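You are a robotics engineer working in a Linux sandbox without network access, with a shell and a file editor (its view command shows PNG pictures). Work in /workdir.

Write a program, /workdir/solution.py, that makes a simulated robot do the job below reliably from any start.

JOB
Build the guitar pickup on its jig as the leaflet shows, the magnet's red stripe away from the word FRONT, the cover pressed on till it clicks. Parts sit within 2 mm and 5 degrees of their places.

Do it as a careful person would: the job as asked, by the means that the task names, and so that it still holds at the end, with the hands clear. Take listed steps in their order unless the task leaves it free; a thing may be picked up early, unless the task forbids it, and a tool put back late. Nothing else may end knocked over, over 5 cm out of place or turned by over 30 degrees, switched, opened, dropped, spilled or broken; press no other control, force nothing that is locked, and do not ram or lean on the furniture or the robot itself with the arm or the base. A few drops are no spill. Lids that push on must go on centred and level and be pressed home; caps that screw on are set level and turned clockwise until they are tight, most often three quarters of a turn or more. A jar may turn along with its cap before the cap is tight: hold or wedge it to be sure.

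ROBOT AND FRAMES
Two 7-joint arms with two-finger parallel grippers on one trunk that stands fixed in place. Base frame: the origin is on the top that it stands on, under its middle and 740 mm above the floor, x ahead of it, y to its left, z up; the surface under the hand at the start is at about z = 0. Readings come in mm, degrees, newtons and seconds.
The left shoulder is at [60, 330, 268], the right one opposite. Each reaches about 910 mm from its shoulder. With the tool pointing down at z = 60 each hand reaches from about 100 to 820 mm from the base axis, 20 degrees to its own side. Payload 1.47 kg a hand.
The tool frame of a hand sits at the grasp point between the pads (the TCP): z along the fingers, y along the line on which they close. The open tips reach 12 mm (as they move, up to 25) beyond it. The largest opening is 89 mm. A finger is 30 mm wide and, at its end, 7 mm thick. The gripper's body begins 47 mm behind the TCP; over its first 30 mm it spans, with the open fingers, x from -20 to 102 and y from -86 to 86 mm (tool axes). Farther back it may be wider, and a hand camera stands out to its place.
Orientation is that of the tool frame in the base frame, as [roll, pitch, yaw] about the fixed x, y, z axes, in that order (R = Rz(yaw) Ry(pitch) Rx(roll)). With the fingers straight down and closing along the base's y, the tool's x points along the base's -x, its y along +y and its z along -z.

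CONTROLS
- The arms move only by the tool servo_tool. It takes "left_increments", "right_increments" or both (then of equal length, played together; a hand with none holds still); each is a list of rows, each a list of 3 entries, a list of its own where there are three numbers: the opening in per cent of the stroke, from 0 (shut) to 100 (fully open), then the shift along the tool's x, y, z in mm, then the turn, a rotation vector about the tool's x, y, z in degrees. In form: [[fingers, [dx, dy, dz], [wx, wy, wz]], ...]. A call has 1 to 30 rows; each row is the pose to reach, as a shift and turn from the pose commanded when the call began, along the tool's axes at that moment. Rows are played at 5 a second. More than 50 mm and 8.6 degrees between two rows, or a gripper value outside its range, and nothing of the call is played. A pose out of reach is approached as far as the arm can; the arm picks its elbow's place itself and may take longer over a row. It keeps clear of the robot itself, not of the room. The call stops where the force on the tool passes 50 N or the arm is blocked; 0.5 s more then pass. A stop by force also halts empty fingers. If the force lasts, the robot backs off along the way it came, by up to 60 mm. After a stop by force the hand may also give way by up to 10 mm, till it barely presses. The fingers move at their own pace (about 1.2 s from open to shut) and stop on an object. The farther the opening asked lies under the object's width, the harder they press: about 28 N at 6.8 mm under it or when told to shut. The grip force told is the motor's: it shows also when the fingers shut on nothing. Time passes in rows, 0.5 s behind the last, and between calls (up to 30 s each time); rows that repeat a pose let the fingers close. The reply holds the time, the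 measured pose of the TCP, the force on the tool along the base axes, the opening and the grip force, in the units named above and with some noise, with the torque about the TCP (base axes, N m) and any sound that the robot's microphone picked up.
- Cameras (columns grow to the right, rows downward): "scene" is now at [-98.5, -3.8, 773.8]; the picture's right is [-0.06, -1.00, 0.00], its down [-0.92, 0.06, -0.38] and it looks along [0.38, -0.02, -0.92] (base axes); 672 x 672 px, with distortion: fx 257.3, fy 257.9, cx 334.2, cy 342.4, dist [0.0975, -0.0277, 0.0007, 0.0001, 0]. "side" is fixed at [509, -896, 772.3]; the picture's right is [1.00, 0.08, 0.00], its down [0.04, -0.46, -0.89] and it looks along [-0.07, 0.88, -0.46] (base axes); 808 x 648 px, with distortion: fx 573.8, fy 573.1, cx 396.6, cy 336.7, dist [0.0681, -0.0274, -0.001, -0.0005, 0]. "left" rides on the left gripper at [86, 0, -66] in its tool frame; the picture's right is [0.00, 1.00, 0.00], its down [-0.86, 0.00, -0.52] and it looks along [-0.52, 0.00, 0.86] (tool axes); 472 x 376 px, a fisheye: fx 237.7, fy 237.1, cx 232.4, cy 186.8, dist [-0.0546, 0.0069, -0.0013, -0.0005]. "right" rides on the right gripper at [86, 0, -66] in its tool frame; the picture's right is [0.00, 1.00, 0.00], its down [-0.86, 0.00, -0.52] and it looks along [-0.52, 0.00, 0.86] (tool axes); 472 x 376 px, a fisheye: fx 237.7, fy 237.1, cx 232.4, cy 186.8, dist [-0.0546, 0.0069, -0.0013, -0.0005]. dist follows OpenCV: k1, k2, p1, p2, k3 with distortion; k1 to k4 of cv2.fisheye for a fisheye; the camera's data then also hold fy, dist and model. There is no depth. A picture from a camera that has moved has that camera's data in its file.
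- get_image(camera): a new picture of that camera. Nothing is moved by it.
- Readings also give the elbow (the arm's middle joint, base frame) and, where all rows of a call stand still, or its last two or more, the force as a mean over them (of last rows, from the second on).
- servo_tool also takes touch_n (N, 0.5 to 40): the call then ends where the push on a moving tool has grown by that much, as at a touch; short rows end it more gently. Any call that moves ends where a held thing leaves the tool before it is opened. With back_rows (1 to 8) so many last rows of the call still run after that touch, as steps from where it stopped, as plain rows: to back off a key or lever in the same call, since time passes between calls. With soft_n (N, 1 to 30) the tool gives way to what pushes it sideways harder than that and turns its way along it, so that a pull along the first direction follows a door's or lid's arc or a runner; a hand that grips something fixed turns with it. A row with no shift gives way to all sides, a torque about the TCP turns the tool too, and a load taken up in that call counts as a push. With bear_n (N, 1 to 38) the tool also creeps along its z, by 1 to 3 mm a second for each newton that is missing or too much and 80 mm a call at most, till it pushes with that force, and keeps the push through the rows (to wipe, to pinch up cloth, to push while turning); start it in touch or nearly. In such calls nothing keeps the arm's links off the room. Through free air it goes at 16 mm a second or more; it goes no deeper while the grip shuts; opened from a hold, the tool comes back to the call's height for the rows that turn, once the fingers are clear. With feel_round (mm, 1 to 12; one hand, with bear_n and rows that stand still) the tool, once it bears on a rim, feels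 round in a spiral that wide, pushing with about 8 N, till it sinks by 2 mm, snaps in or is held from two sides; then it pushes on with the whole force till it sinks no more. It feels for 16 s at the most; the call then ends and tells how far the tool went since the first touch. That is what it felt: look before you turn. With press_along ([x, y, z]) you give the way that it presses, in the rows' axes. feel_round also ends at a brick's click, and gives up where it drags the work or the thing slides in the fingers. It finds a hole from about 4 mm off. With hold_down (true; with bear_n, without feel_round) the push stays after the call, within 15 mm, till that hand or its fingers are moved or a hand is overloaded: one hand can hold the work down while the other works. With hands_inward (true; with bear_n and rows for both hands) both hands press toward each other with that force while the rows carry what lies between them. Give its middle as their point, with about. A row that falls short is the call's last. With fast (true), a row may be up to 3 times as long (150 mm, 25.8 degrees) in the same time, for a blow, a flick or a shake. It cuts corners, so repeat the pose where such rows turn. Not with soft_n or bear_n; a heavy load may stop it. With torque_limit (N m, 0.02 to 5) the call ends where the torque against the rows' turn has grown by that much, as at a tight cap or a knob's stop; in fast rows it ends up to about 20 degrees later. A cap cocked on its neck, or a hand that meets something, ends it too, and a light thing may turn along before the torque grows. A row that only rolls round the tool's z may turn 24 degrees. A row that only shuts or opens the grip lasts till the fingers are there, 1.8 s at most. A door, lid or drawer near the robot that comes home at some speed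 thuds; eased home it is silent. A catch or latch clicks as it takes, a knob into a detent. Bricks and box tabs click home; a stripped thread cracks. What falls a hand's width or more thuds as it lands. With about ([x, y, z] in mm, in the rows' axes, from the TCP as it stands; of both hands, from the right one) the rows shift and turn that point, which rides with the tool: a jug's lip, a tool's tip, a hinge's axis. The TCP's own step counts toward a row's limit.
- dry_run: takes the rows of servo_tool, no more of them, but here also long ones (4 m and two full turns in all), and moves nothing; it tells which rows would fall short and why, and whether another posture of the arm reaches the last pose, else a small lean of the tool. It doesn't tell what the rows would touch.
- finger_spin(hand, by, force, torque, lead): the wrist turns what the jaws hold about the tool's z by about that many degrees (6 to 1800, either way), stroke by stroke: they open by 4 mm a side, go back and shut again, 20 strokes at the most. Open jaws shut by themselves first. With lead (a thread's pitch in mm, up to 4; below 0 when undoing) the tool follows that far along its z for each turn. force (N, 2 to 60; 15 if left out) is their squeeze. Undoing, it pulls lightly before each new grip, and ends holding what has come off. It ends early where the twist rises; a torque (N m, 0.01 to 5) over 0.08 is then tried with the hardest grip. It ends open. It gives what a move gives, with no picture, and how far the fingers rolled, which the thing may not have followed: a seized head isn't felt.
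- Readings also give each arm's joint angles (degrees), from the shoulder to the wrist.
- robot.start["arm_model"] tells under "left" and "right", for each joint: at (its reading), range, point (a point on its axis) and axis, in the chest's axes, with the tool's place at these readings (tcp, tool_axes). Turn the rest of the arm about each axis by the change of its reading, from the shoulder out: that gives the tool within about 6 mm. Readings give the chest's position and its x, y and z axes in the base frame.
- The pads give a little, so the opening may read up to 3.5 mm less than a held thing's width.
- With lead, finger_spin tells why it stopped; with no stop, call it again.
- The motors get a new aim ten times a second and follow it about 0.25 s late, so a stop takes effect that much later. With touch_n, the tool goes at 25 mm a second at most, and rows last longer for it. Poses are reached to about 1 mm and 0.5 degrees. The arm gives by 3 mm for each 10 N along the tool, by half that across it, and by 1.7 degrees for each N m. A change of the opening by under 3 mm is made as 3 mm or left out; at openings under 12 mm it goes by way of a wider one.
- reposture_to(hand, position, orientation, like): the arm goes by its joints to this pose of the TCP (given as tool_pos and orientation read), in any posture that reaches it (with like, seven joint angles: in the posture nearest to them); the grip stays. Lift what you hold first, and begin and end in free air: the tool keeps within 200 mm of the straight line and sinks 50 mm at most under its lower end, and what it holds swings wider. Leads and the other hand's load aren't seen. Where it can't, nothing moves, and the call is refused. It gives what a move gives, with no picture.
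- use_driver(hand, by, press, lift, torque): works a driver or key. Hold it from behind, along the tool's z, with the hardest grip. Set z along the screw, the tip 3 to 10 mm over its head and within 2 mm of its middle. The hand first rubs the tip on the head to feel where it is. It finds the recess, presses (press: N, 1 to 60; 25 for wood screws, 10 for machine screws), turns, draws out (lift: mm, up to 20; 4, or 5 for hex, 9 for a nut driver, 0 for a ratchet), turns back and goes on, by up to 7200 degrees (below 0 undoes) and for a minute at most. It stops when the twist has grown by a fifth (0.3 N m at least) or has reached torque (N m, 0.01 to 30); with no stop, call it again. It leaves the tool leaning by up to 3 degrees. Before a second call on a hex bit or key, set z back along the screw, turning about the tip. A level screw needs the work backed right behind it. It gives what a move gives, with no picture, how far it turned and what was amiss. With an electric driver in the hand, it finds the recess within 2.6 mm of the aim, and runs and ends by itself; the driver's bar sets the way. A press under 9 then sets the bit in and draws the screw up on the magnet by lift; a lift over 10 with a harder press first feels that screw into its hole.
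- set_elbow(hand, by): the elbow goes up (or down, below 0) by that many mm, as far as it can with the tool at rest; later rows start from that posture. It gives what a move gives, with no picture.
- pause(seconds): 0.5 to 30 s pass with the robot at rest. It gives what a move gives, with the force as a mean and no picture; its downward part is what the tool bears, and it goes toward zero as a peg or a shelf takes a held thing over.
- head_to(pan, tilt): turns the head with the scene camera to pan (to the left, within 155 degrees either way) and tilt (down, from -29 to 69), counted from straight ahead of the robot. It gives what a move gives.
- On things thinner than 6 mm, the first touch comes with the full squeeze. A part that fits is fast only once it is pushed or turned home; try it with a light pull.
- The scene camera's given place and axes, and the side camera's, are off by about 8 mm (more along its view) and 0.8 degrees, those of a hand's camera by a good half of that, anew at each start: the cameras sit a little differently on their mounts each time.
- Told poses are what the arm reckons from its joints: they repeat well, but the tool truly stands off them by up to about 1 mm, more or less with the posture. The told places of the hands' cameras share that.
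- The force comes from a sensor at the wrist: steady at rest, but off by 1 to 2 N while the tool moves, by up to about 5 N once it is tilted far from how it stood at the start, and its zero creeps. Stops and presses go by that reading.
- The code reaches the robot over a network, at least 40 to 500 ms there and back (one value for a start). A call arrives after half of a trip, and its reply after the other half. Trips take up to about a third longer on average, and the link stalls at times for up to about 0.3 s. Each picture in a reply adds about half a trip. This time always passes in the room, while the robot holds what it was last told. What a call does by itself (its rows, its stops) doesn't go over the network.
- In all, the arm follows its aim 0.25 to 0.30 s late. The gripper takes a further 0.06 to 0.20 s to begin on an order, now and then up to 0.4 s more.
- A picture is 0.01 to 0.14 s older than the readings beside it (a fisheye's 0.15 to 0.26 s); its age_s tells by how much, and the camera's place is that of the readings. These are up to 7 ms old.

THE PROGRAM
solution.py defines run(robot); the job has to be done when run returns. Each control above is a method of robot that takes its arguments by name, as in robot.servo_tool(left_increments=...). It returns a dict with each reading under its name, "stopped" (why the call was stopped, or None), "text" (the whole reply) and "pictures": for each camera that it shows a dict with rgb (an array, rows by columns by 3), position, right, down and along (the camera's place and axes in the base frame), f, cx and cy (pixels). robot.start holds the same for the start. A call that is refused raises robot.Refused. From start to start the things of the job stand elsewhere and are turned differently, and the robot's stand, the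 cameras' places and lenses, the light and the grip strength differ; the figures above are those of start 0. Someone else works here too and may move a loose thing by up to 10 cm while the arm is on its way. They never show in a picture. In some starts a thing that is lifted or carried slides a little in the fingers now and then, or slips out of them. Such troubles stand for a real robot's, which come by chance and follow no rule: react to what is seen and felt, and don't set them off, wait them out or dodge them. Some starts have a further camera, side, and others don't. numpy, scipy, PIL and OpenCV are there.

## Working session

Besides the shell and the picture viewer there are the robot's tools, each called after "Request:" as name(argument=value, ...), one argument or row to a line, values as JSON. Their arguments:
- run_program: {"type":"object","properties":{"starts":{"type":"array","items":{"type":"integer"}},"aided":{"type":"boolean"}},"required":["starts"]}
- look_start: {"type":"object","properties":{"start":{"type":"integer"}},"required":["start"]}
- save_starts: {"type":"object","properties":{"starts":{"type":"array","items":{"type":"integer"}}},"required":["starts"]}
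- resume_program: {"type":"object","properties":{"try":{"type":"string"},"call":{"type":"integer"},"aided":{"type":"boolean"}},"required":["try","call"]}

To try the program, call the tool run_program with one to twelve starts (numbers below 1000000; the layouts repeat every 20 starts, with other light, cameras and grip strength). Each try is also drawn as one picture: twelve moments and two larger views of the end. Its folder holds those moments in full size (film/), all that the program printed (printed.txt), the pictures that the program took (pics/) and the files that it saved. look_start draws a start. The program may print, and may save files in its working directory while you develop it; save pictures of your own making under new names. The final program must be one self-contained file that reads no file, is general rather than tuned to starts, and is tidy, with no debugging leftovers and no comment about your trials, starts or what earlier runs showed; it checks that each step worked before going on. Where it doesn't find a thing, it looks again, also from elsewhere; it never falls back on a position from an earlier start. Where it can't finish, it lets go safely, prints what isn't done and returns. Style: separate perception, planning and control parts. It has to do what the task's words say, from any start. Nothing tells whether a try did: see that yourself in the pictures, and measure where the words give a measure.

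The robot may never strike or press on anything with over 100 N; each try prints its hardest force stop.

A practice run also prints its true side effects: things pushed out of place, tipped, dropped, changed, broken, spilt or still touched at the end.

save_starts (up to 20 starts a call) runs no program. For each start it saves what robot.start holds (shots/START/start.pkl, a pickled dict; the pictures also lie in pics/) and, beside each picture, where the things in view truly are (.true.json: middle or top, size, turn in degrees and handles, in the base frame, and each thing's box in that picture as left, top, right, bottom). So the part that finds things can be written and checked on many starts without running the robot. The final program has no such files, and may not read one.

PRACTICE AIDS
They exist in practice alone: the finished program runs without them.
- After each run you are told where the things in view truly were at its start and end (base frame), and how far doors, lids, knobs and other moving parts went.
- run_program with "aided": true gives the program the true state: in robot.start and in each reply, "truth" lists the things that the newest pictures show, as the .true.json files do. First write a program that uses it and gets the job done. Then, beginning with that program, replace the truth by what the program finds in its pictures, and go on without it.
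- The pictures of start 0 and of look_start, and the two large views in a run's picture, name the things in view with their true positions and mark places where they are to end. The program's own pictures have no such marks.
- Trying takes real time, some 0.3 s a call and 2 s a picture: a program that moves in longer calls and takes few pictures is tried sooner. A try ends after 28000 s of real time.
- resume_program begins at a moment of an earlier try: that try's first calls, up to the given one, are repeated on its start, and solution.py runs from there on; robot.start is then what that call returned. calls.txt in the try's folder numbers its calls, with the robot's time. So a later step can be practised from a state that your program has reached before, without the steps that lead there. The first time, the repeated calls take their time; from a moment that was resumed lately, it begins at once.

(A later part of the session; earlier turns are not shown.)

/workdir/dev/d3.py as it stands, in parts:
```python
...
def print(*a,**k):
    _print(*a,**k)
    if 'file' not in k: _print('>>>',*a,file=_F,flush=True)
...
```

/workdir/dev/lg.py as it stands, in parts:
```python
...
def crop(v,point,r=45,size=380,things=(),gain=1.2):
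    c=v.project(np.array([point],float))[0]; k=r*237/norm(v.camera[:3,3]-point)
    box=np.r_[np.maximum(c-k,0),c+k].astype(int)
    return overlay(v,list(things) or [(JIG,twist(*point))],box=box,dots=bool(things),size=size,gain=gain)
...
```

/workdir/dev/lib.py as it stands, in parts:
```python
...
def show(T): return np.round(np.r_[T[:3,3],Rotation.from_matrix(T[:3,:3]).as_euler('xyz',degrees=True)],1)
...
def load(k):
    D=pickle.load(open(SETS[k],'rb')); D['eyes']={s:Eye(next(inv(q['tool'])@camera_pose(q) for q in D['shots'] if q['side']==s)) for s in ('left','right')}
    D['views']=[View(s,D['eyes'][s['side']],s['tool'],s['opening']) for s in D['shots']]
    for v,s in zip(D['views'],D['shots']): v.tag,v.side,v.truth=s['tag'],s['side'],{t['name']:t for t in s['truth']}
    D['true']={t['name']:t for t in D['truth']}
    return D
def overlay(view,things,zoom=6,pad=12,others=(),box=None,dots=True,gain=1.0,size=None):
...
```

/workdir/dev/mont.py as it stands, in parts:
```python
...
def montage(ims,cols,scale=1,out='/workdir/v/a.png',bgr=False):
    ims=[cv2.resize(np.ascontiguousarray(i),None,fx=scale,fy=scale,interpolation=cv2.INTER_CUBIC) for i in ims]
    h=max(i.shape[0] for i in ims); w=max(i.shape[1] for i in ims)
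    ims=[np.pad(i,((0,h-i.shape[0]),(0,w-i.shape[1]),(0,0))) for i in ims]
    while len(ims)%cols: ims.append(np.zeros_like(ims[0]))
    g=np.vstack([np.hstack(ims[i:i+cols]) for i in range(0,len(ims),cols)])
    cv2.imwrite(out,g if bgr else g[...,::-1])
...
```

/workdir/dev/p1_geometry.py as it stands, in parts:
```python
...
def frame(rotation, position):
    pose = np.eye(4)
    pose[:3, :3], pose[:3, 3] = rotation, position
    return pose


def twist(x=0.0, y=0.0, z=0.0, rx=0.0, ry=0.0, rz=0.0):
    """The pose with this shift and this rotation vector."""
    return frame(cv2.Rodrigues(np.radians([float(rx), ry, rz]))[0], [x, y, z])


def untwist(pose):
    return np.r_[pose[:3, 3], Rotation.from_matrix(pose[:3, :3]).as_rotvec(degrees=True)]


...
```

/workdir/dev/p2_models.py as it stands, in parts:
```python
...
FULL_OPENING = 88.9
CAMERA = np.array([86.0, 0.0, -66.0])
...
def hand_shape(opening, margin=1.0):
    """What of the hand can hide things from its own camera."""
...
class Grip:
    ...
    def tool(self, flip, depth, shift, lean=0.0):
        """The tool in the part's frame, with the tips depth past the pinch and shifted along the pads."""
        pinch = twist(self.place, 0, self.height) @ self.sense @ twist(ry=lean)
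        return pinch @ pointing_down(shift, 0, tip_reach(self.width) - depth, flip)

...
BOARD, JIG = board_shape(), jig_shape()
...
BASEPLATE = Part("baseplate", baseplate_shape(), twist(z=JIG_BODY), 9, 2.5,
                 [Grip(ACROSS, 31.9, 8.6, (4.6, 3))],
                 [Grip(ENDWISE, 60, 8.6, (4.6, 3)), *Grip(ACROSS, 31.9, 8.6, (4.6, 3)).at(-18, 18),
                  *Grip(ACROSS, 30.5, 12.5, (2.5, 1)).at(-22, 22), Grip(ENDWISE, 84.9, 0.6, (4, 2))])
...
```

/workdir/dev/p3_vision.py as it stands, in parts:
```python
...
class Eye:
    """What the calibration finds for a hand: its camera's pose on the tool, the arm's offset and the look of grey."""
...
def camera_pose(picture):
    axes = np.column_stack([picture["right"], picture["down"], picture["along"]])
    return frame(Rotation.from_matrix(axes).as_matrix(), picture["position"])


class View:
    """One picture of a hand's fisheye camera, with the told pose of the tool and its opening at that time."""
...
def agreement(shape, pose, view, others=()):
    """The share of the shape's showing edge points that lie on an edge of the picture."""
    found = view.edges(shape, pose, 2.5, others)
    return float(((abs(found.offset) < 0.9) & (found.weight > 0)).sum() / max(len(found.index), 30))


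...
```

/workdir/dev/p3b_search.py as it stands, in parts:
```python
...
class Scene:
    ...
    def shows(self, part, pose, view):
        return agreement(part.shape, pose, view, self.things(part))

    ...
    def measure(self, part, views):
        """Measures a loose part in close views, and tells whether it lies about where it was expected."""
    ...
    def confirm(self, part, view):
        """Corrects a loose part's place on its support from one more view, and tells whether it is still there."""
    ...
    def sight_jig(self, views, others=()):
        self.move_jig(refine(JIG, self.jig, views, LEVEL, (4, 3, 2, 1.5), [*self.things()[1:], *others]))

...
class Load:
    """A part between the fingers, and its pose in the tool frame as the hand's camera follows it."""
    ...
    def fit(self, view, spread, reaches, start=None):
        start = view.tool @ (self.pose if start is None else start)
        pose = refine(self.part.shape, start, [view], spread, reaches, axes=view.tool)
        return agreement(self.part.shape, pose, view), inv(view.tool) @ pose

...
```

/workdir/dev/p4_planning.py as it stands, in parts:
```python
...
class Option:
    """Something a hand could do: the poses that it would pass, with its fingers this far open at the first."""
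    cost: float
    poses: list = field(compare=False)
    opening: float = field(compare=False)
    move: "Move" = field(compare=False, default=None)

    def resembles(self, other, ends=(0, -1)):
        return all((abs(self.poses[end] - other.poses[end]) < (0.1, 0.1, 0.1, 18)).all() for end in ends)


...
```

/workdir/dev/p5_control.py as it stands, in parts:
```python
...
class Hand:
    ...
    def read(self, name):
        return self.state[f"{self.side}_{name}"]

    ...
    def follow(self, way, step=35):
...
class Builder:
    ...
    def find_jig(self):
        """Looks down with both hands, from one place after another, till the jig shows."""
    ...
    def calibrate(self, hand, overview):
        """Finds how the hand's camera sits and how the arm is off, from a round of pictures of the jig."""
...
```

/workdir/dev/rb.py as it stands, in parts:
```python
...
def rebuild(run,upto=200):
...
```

View /workdir/v/a.png

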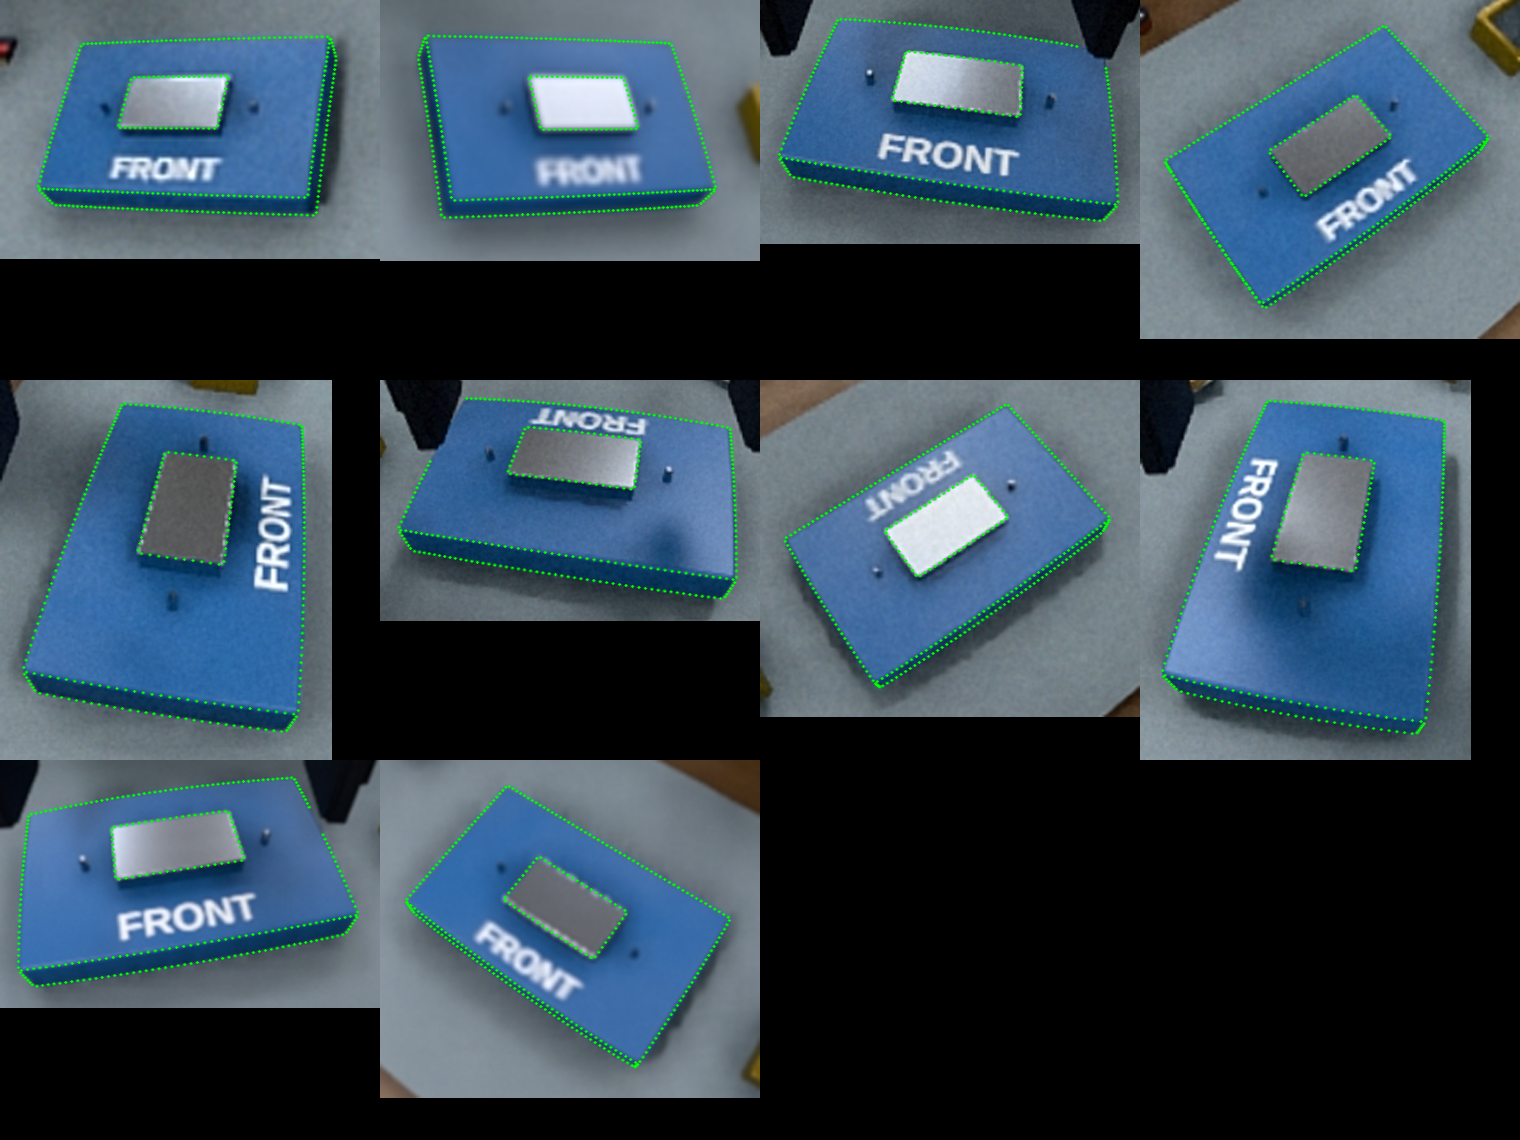

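```bash
cd /workdir/dev; export OMP_NUM_THREADS=1 OPENBLAS_NUM_THREADS=1
cat > u1.py <<'E'
exec(open('/workdir/dev/rb.py').read())
V,S=rebuild('041_start111',330)
print(show(S.jig),show(S.board),{p.name:show(v) for p,v in S.loose.items()})
for s in ('right','left'):
    v=[v for v in V.values() if v.side==s][0]; print(s,show(v.eye.mount),untwist(v.eye.shift),v.eye.grey)
for k,v in V.items():
    if k>45: print(k,v.side,show(v.told),round(agreement(JIG,S.jig,v),2))
ids=[k for k in V if k>100][:16]; print(ids)
montage([crop(V[k],V[k].tool[:3,3]-[0,0,20],r=60,size=380,things=[(JIG,S.jig)]) for k in ids],4)
E
python u1.py
```

```text
[295.8  -8.8   9.    0.    0.  -90. ] [295.9  -8.6  -0.    0.    0.  -90. ] {'magnet': array([341.2, 131.3,  16.5,  -1.4,  -0.2,  90.2]), 'cover': array([ 294.2, -148.7,    8.9,   -0.3,   -0.6,   90.1]), 'cream bobbin': array([ 157.6,  217.2,   10.9, -175.5,   -0.6,   90.3]), 'baseplate': array([189.8,  75.5,   5.4,   0.9,  -7.6,  53.1]), 'black bobbin': array([451.7,  35.5,   0.1,   1. ,   0.2,  21.8])}
right [ 97.    0.5 -72.9 -30.8  -0.7  89.8] [0. 0. 0. 0. 0. 0.] [126.31 138.76 146.17]
left [ 90.7  -7.  -69.8 -31.1   0.3  90.2] [ 0.28  0.74 -0.    0.    0.    0.  ] [121.63 131.63 140.39]
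56 left [287.   -7.1  81.9 180.    0.1 169.8] 0.96
59 left [ 296.8   -9.1  190.  -179.8    0.4 -145.3] 0.98
63 left [ 295.5  -18.4   80.9  179.7    0.4 -100.2] 0.95
66 left [ 307.4  -10.5   81.8 -179.9   -0.2   -9.7] 0.91
70 left [297.1  -8.7 189.7 179.7  -0.3  34.6] 0.77
74 left [298.7   1.6  81.3 180.   -0.   80. ] 1.0
78 left [ 196.6   80.7   69.6 -179.8   -0.2   41.8] 0.66
82 left [ 197.7   68.    70.2 -179.8   -0.1  -32.9] 0.68
86 left [189.7  74.5 189.8 179.7  -0.1 -32.8] 0.97
91 left [188.4  73.6 189.4 179.9   0.1 177.4] 0.94
100 right [ 127.4   88.1   64.7  179.9    0.5 -175.1] 0.92
106 right [134.6  98.3  64.8 179.9   0.   94.8] 0.77
112 right [135.5  91.3  56.9 179.9  -0.1  17.6] 0.96
119 right [135.7  88.   31.3 179.9  -0.1  18.1] 0.81
124 right [296.2  -7.4  69.9 179.9   0.6  88.8] 0.62
131 right [295.9  -4.9  71.6 179.1  -0.5  90.3] 0.69
140 right [296.2  -5.7  70.8 179.2  -0.8  90.2] 0.65
149 right [295.2  -5.   72.2 179.3  -1.1  89.8] 0.69
157 right [295.9  -5.3  72.3 179.4  -1.   90.2] 0.66
165 right [295.2  -2.9  70.8 179.5  -0.9  90.1] 0.68
174 right [294.9  -5.9  71.2 179.6  -1.3  89.6] 0.72
201 right [ 145.1   94.9   64.9 -179.7    0.    19.9] 0.93
205 right [133.  101.1  64.1 179.8   0.2  94.9] 0.83
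210 right [ 139.4   91.7   55.8  179.    -0.3 -162.7] 0.51
217 right [ 138.6   95.1   31.   179.    -0.1 -162.1] 0.47
222 right [ 295.6   -7.6   70.7 -179.8    0.6   87.6] 0.69
230 right [296.3  -7.6  68.6 179.8   0.8  87.3] 0.74
237 right [ 296.    -7.9   68.5 -179.9    0.8   87.6] 0.71
245 right [ 295.6   -7.    69.2 -179.9    0.6   87.6] 0.66
251 right [295.6  -7.6  69.9 179.6   0.5  87.6] 0.68
257 right [ 295.8   -6.3   69.4 -179.8    0.9   87.8] 0.7
265 right [295.4  -8.8  69.4 180.    0.9  87.6] 0.7
288 right [ 128.6   91.9   66.3 -179.8    0.1 -175.7] 0.92
294 right [138.  101.9  66.  179.9  -0.4  94.5] 0.8
299 right [138.7  91.8  56.5 179.8  -0.1  15.2] 0.64
306 right [137.7  88.8  31.3 179.8  -0.1  15.2] 0.71
310 right [296.3  -7.3  69.8 179.4   0.9  88.1] 0.67
317 right [ 295.4   -6.2   70.3 -180.     0.5   88.9] 0.68
325 right [294.9  -6.7  70.1 179.5   0.8  88.4] 0.57
[106, 112, 119, 124, 131, 140, 149, 157, 165, 174, 201, 205, 210, 217, 222, 230]
```

View /workdir/v/a.png

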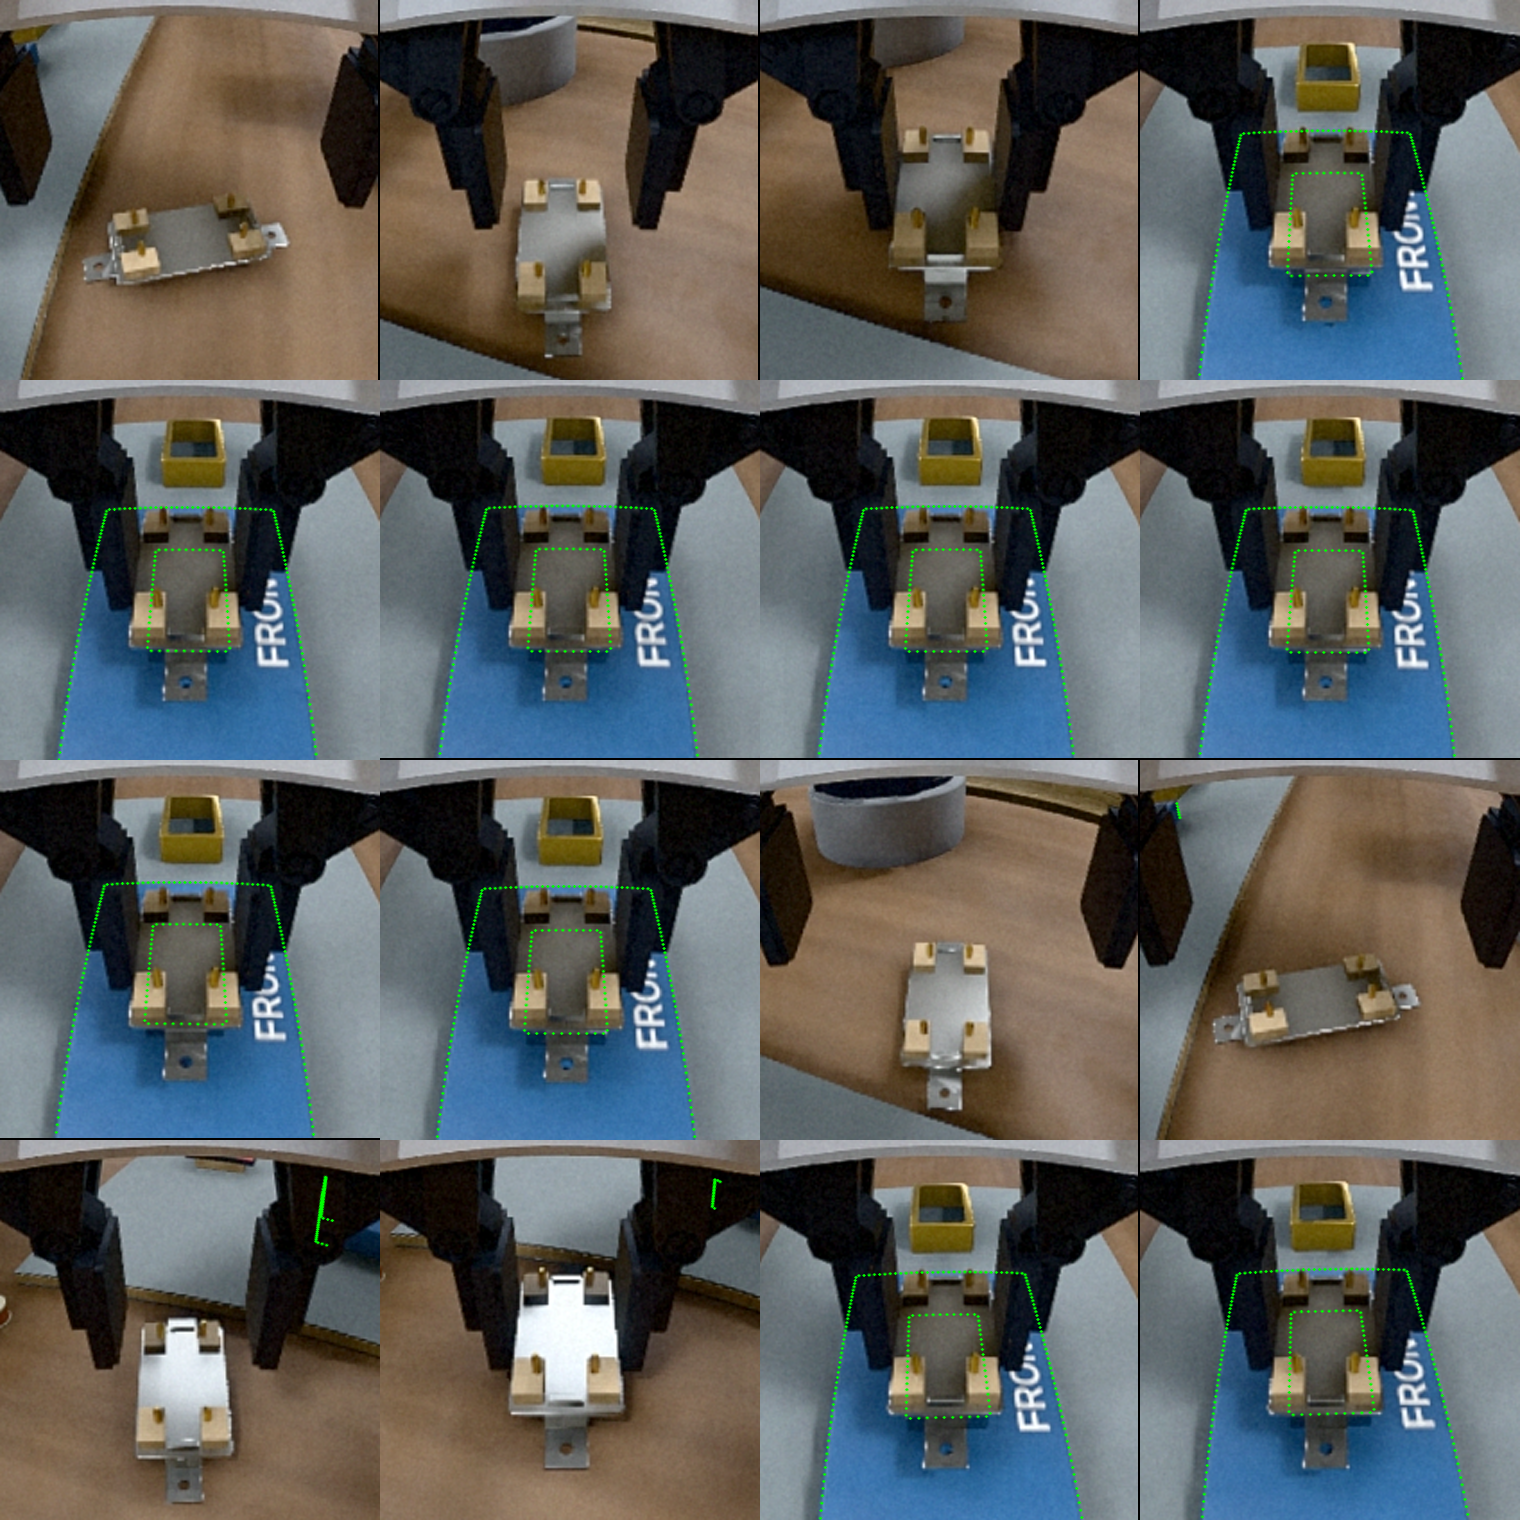

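```bash
cd /workdir/dev; export OMP_NUM_THREADS=1 OPENBLAS_NUM_THREADS=1
cat > u2.py <<'E'
exec(open('/workdir/dev/rb.py').read())
V,S=rebuild('041_start111',330)
p=BASEPLATE; ims=[]
for m,c,l,fs in (((100,106),112,119,(124,131,140,149,157,165,174)),((201,205),210,217,(222,230,237,245,251,257,265)),((288,294),299,306,(310,317,325))):
    S.loose[p]=twist(136,92,0,rz=18)
    print('measure',S.measure(p,[V[i] for i in m]),show(S.loose[p]),[S.shows(p,S.loose[p],V[i]) for i in m])
    V[c].hand=hand_shape(48)
    print('confirm',S.confirm(p,V[c]),show(S.loose[p]))
    for i in (l,*fs): V[i].hand=hand_shape(30.5)
    L=Load(p,S.loose[p],V[l]); print('load',show(inv(V[l].tool)@S.loose[p]),show(L.pose),show(L.unbound))
    ims.append(overlay(V[l],[(p.shape,V[l].tool@L.pose)],size=380))
    for k,i in enumerate(fs):
        ok=L.follow(V[i]); S.sight_jig([V[i]],[(p.shape,V[i].tool@L.pose)])
        print('  follow',i,ok,show(L.pose),round(L.fit(V[i],L.SIDEWAYS,(1.5,))[0],2),'world',show(V[i].tool@L.pose),'jig',show(S.jig))
        if k<3: ims.append(overlay(V[i],[(p.shape,V[i].tool@L.pose)],size=380))
montage(ims,4)
E
python u2.py; python - <<'E'
import json
print({k:v for k,v in json.load(open('/workdir/runs/041_start111/pics/124_right.json')).items()})
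print({k:v for k,v in json.load(open('/workdir/runs/041_start110/pics/000_right.json')).items()})
E
```

```text
measure True [134.8  89.5   0.    0.   -0.   18.6] [0.8793859649122807, 0.8814655172413793]
confirm True [134.5  89.4   0.    0.   -0.   18.6]
load [  -0.9   -1.7   31.3 -179.9   -0.1   -0.5] [  -0.9    0.3   31.3 -179.9    0.1   -0.1] [  -1.2    0.3   31.5 -179.7    0.1   -0.1]
  follow 124 True [  -0.9    0.3   31.3 -179.9    0.1   -0.1] 0.88 world [296.6  -8.7  38.6   0.    0.5  88.9] jig [295.8  -9.3   9.   -0.   -0.  -89.8]
  follow 131 True [  -0.9    0.3   31.3 -179.9    0.1   -0.1] 0.86 world [296.7  -5.5  40.3  -0.8  -0.6  90.4] jig [295.9  -9.1   9.    0.   -0.  -90.1]
  follow 140 True [  -0.9    0.3   31.3 -179.9    0.1   -0.1] 0.87 world [297.   -6.2  39.5  -0.7  -1.   90.4] jig [296.4  -9.3   9.   -0.    0.  -89.7]
  follow 149 True [  -0.9    0.3   31.3 -179.9    0.1   -0.1] 0.87 world [295.8  -5.3  40.9  -0.6  -1.3  89.9] jig [296.   -9.2   9.   -0.   -0.  -89.8]
  follow 157 True [  -0.9    0.3   31.3 -179.9    0.1   -0.1] 0.85 world [296.6  -5.6  40.9  -0.5  -1.1  90.4] jig [296.   -9.2   9.   -0.   -0.  -89.9]
  follow 165 True [  -0.9    0.3   31.3 -179.9    0.1   -0.1] 0.87 world [295.8  -3.3  39.5  -0.4  -1.   90.3] jig [295.8  -9.2   9.   -0.   -0.  -90. ]
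  follow 174 True [  -0.9    0.3   31.3 -179.9    0.1   -0.1] 0.87 world [295.5  -6.1  39.9  -0.3  -1.4  89.8] jig [295.7  -9.1   9.   -0.   -0.  -89.9]
measure True [137.4  93.1   0.    0.   -0.   18.4] [0.8625, 0.8862660944206009]
confirm True [137.6  93.4   0.    0.   -0.   18.5]
load [  1.4  -1.8  31.  179.    0.1 179.4] [  1.    0.2  31.  179.    0.4 179.7] [  1.2   0.2  30.9 178.7   0.4 179.7]
  follow 222 True [  1.    0.2  31.  179.    0.4 179.7] 0.87 world [295.7  -6.8  39.6  -1.2  -1.  -92.1] jig [295.9  -9.1   9.   -0.   -0.  -89.9]
  follow 230 True [  1.    0.2  31.  179.    0.4 179.7] 0.88 world [296.6  -7.   37.6  -0.9  -1.2 -92.4] jig [295.9  -8.8   9.   -0.   -0.  -89.9]
  follow 237 True [  1.    0.2  31.  179.    0.4 179.7] 0.87 world [296.1  -7.3  37.5  -1.1  -1.2 -92.1] jig [295.9  -8.9   9.   -0.   -0.  -89.9]
  follow 245 True [  1.    0.2  31.  179.    0.4 179.7] 0.89 world [295.8  -6.3  38.2  -1.1  -1.  -92.1] jig [295.9  -8.9   9.    0.   -0.  -89.9]
  follow 251 True [  1.    0.2  31.  179.    0.4 179.7] 0.89 world [296.   -6.8  38.9  -0.6  -0.9 -92.1] jig [296.  -9.   9.   0.  -0. -90.]
  follow 257 True [  1.    0.2  31.  179.    0.4 179.7] 0.89 world [295.9  -5.8  38.4  -1.2  -1.3 -91.9] jig [296.1  -9.    9.    0.   -0.  -89.9]
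  follow 265 True [  1.    0.2  31.  179.    0.4 179.7] 0.89 world [295.6  -8.3  38.4  -1.   -1.3 -92.1] jig [295.9  -9.    9.    0.   -0.  -89.9]
measure True [138.2  90.7   0.    0.   -0.   16.1] [0.881578947368421, 0.9008620689655172]
confirm True [138.   90.3   0.    0.   -0.   15.9]
load [   0.6   -1.5   31.3 -179.8   -0.1   -0.6] [   0.3    0.4   31.3 -179.7   -0.2   -0.3] [   0.4    0.4   31.1 -179.5   -0.2   -0.3]
  follow 310 True [   0.3    0.4   31.3 -179.7   -0.2   -0.3] 0.87 world [297.   -7.6  38.5  -0.3   1.1  88.5] jig [296.   -8.9   9.    0.   -0.  -89.9]
  follow 317 True [   0.3    0.4   31.3 -179.7   -0.2   -0.3] 0.83 world [295.7  -6.2  39.1   0.3   0.7  89.2] jig [296.1  -9.2   9.    0.   -0.  -90. ]
  follow 325 True [   0.3    0.4   31.3 -179.7   -0.2   -0.3] 0.84 world [295.5  -7.   38.8  -0.3   1.   88.8] jig [295.9  -9.4   9.    0.   -0.  -89.9]
{'position': [298.0, 79.3, 134.9], 'right': [0.9998, -0.0214, 0.0015], 'down': [-0.0189, -0.85, 0.5265], 'along': [-0.0099, -0.5264, -0.8502], 'f': 237.7, 'cx': 232.4, 'cy': 186.8, 'fy': 237.1, 'dist': [-0.0546, 0.0069, -0.0013, -0.0005], 'model': 'fisheye', 'age_s': 0.223}
{'position': [292.2, -265.2, 408.5], 'right': [-0.0005, 1.0, -0.0034], 'down': [0.8553, 0.0022, 0.5182], 'along': [0.5182, -0.0027, -0.8553], 'f': 237.7, 'cx': 232.4, 'cy': 186.8, 'fy': 237.1, 'dist': [-0.0546, 0.0069, -0.0013, -0.0005], 'model': 'fisheye', 'age_s': 0.188}
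```

View /workdir/v/a.png

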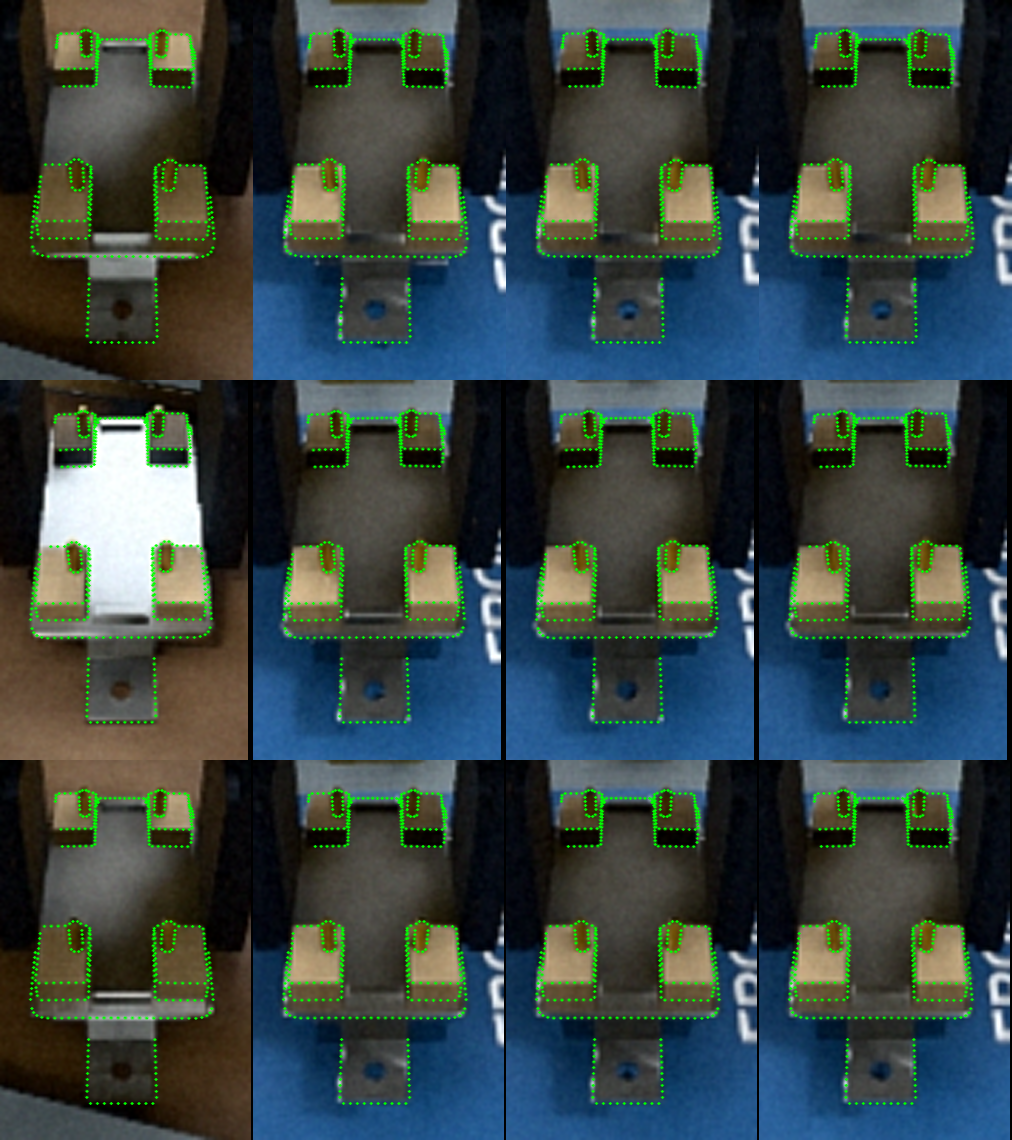

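```bash
cd /workdir/dev; export OMP_NUM_THREADS=1 OPENBLAS_NUM_THREADS=1
cat > u3.py <<'E'
exec(open('/workdir/dev/rb.py').read())
def views(run,upto=90):
    d=glob.glob(f'/workdir/runs/{run}*')[0]+'/pics/'
    mount=frame(Rotation.from_matrix(np.column_stack([[0,1,0],[-0.856,0,-0.517],[-0.517,0,0.856]])).as_matrix(),CAMERA)
    eyes={s:Eye(mount.copy()) for s in ('left','right')}; V=[]
    for f in sorted(glob.glob(d+'0??_*.png')):
        n,s=os.path.basename(f)[:-4].split('_')
        if 0<int(n)<=upto and s in eyes:
            j=json.load(open(f[:-3]+'json')); j['rgb']=np.array(Image.open(f).convert('RGB'))
            v=View(j,eyes[s],camera_pose(j)@inv(mount),FULL_OPENING); v.side=s; V.append(v)
    return V,mount
if __name__=='__main__':
  V,mount=views('041_start111')
  J=find_jig(V[:2]); print(show(J))
  for z in (5,6,7,8,8.5,9,9.5,10,11,12,13):
    V[0].eye.mount=mount.copy(); j=J.copy(); j[2,3]=z; vs=[V[0]]+V[2:8]
    t=calibrate(JIG,j,vs); print(z,show(t),show(V[0].eye.mount),[round(agreement(JIG,t,v),2) for v in vs])
E
python u3.py
```

```text
[299.5  -2.5   9.    0.    0.  -89.8]
5 [298.1  -8.4   5.   -0.6  -0.1 -90.7] [ 92.7   3.4 -69.3 -30.3  -0.7  90.4] [0.98, 0.78, 0.96, 0.65, 0.38, 0.52, 0.38]
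6 [298.1  -8.4   6.   -0.5  -0.1 -90.7] [ 92.7   3.8 -70.4 -30.3  -0.8  90.4] [0.98, 0.78, 0.97, 0.7, 0.37, 0.51, 0.34]
7 [298.   -8.4   7.   -0.5  -0.1 -90.7] [ 92.9   3.7 -71.4 -30.3  -0.8  90.4] [0.98, 0.77, 0.97, 0.69, 0.36, 0.5, 0.36]
8 [296.7  -8.6   8.   -0.6  -0.3 -90.4] [ 94.9   2.2 -72.  -30.5  -0.7  90.1] [0.99, 0.79, 0.97, 0.7, 0.3, 0.69, 0.32]
8.5 [295.9  -8.8   8.5   0.1   0.1 -90. ] [ 97.    0.8 -72.4 -30.8  -0.7  89.8] [0.99, 0.98, 0.98, 0.99, 0.95, 0.92, 0.85]
9 [295.8  -8.8   9.   -0.    0.1 -90. ] [ 97.1   0.5 -72.9 -30.8  -0.7  89.8] [0.99, 0.99, 0.98, 0.99, 0.96, 0.89, 0.91]
9.5 [295.8  -8.8   9.5  -0.    0.1 -90. ] [ 97.1   0.4 -73.4 -30.8  -0.6  89.8] [0.99, 0.99, 0.98, 0.99, 0.95, 0.88, 0.91]
10 [295.8  -8.8  10.   -0.    0.1 -90. ] [ 97.1   0.4 -74.  -30.8  -0.6  89.8] [0.99, 0.98, 0.98, 0.99, 0.95, 0.88, 0.92]
11 [295.8  -8.8  11.   -0.    0.1 -90. ] [ 97.1   0.4 -74.9 -30.8  -0.6  89.8] [0.99, 0.98, 0.98, 0.99, 0.96, 0.88, 0.91]
12 [295.8  -8.8  12.   -0.    0.1 -90. ] [ 97.1   0.4 -75.9 -30.8  -0.6  89.8] [0.99, 0.98, 0.98, 0.99, 0.95, 0.88, 0.91]
13 [295.8  -8.8  13.   -0.    0.1 -90. ] [ 97.1   0.4 -76.9 -30.8  -0.6  89.8] [0.99, 0.98, 0.98, 0.99, 0.95, 0.88, 0.91]
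```

```bash
cd /workdir/dev; export OMP_NUM_THREADS=1 OPENBLAS_NUM_THREADS=1
cat > u4.py <<'E'
__name__='x'
exec(open('/workdir/dev/u3.py').read())
V,mount=views('041_start117')
J=find_jig(V[:2]); print(show(J))
for k in (0,1):
  for z in (7.5,8,8.5,9,10):
    V[k].eye.mount=mount.copy(); j=J.copy(); j[2,3]=z; vs=[V[k]]+V[2+6*k:8+6*k]
    t=calibrate(JIG,j,vs); print(k,z,show(t),show(V[k].eye.mount),[round(agreement(JIG,t,v),2) for v in vs])
  J=t
V,S=rebuild('041_start117',420)
print({p.name:show(v) for p,v in S.loose.items()})
c=np.array([421.,-154,11])
ids=[k for k,v in V.items() if norm(v.tool[:2,3]-c[:2])<120]
for k in ids: print(k,V[k].side,show(V[k].told))
montage([crop(V[k],c,r=50,size=300) for k in ids[:20]],5)
E
python u4.py
```

```text
Traceback (most recent call last):
  File "/workdir/dev/u4.py", line 2, in <module>
    exec(open('/workdir/dev/u3.py').read())
    ~~~~^^^^^^^^^^^^^^^^^^^^^^^^^^^^^^^^^^^
  File "<string>", line 1, in <module>
  File "<string>", line 2, in <module>
  File "<string>", line 1, in <module>
  File "<string>", line 3, in <module>
  File "/workdir/dev/p4_planning.py", line 113, in <module>
    @dataclass(order=True)
     ~~~~~~~~~^^^^^^^^^^^^
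AttributeError: 'NoneType' object has no attribute '__dict__'. Did you mean: '__dir__'?
```

View /workdir/v/a.png

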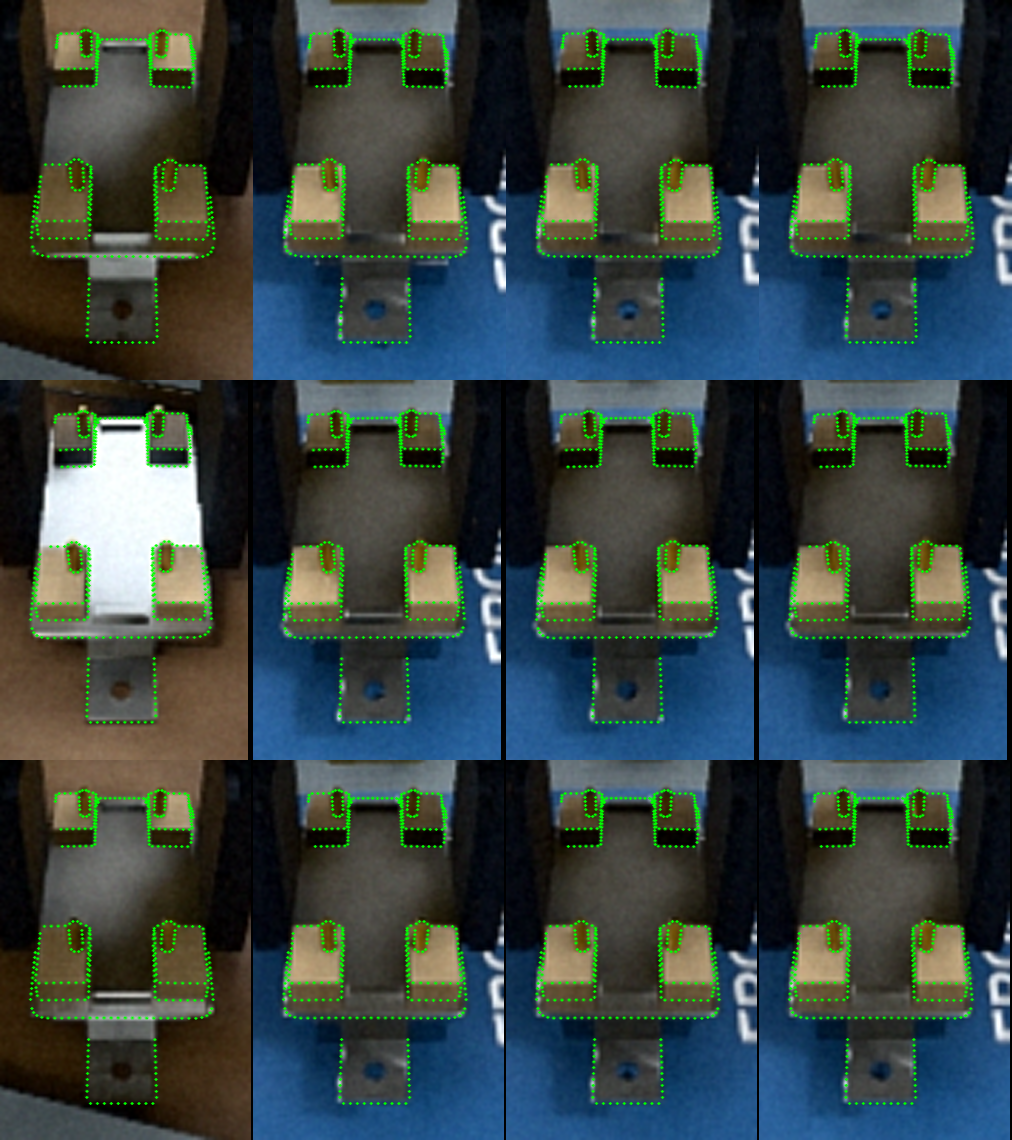

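```bash
cd /workdir/dev; export OMP_NUM_THREADS=1 OPENBLAS_NUM_THREADS=1
mkdir -p old4; cp p*.py old4/
python - <<'E'
s=open('p4_planning.py').read()
s=s.replace('''    move: "Move" = field(compare=False, default=None)''','''    move: object = field(compare=False, default=None)''')
open('p4_planning.py','w').write(s)
E
python u4.py
```

```text
[289.5  35.7   9.    0.    0.  -89.6]
0 7.5 [294.   39.3   7.5   0.   -0.  -90.6] [ 87.9  -2.9 -60.5 -31.    0.6  90.8] [0.92, 0.92, 0.97, 0.83, 0.84, 0.7, 0.82]
0 8 [294.   39.3   8.    0.   -0.  -90.6] [ 87.9  -2.9 -61.  -31.    0.6  90.8] [0.92, 0.93, 0.98, 0.84, 0.84, 0.71, 0.81]
0 8.5 [294.   39.3   8.5   0.   -0.  -90.6] [ 87.9  -2.9 -61.5 -31.    0.6  90.8] [0.92, 0.93, 0.97, 0.84, 0.84, 0.7, 0.8]
0 9 [294.   39.3   9.    0.   -0.  -90.6] [ 87.9  -2.9 -62.  -31.    0.6  90.8] [0.91, 0.93, 0.97, 0.84, 0.84, 0.7, 0.8]
0 10 [294.   39.3  10.    0.   -0.  -90.6] [ 87.9  -2.9 -63.  -31.    0.6  90.8] [0.91, 0.93, 0.97, 0.84, 0.84, 0.7, 0.81]
1 7.5 [294.   39.6   7.5  -0.1  -0.  -89.9] [ 84.8   0.9 -64.6 -31.8   0.6  90. ] [0.99, 0.96, 0.95, 0.88, 0.9, 0.8, 0.98]
1 8 [294.   39.6   8.   -0.1  -0.  -89.9] [ 84.8   0.9 -65.1 -31.8   0.6  90. ] [0.99, 0.96, 0.94, 0.88, 0.89, 0.79, 0.97]
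1 8.5 [294.   39.6   8.5  -0.1  -0.  -89.9] [ 84.8   0.9 -65.7 -31.8   0.6  90. ] [0.99, 0.96, 0.94, 0.88, 0.89, 0.8, 0.98]
1 9 [294.   39.6   9.   -0.1  -0.  -89.9] [ 84.8   0.9 -66.2 -31.8   0.6  90. ] [0.99, 0.96, 0.94, 0.89, 0.9, 0.8, 0.98]
1 10 [294.   39.6  10.   -0.1  -0.  -89.9] [ 84.8   0.9 -67.2 -31.8   0.6  90. ] [0.99, 0.96, 0.94, 0.89, 0.9, 0.79, 0.98]
{'magnet': array([339.1, 178.6,  17.8,  15.1,   0.5,  89.5]), 'cover': array([ 290.8, -100. ,    9.6,   -0.1,   -1. ,   89.4]), 'cream bobbin': array([ 198.7,   71.8,   20.6,  170.2,    1.6, -170.1]), 'baseplate': array([269.2, 138.7,   9.8,  -0.6,  -1. , 179.1]), 'black bobbin': array([ 412.9, -151.1,    5.5,  -51.7,   -0.2, -126.1])}
275 left [345.7 -61.5 182.9 180.    0.2  43.5]
279 left [ 321.6  -93.    72.5 -179.7    0.1   45.6]
282 left [ 322.7 -107.8   71.7  179.7   -0.2  -44. ]
285 left [ 314.8 -100.7  191.6 -180.    -0.2  -44. ]
292 left [ 400.8 -158.    70.7 -180.    -0.  -158.9]
295 left [ 413.  -164.5   70.3  179.9    0.   -69.2]
298 left [ 409.5 -154.8  190.8 -179.8    0.1  -68.8]
301 left [438.3 -90.5 189.8 179.8   0.1  65.7]
313 left [ 404.5 -159.9   72.9  179.8    0.2 -128.8]
316 left [ 417.6 -161.2   73.7  179.8    0.   -53.8]
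319 left [ 410.5 -151.8  193.3  179.8   -0.   -53.9]
322 left [ 340.7 -159.3  193.7  179.9    0.2 -174. ]
400 left [ 353.5 -148.2  183.  -180.     0.2  -31.8]
```

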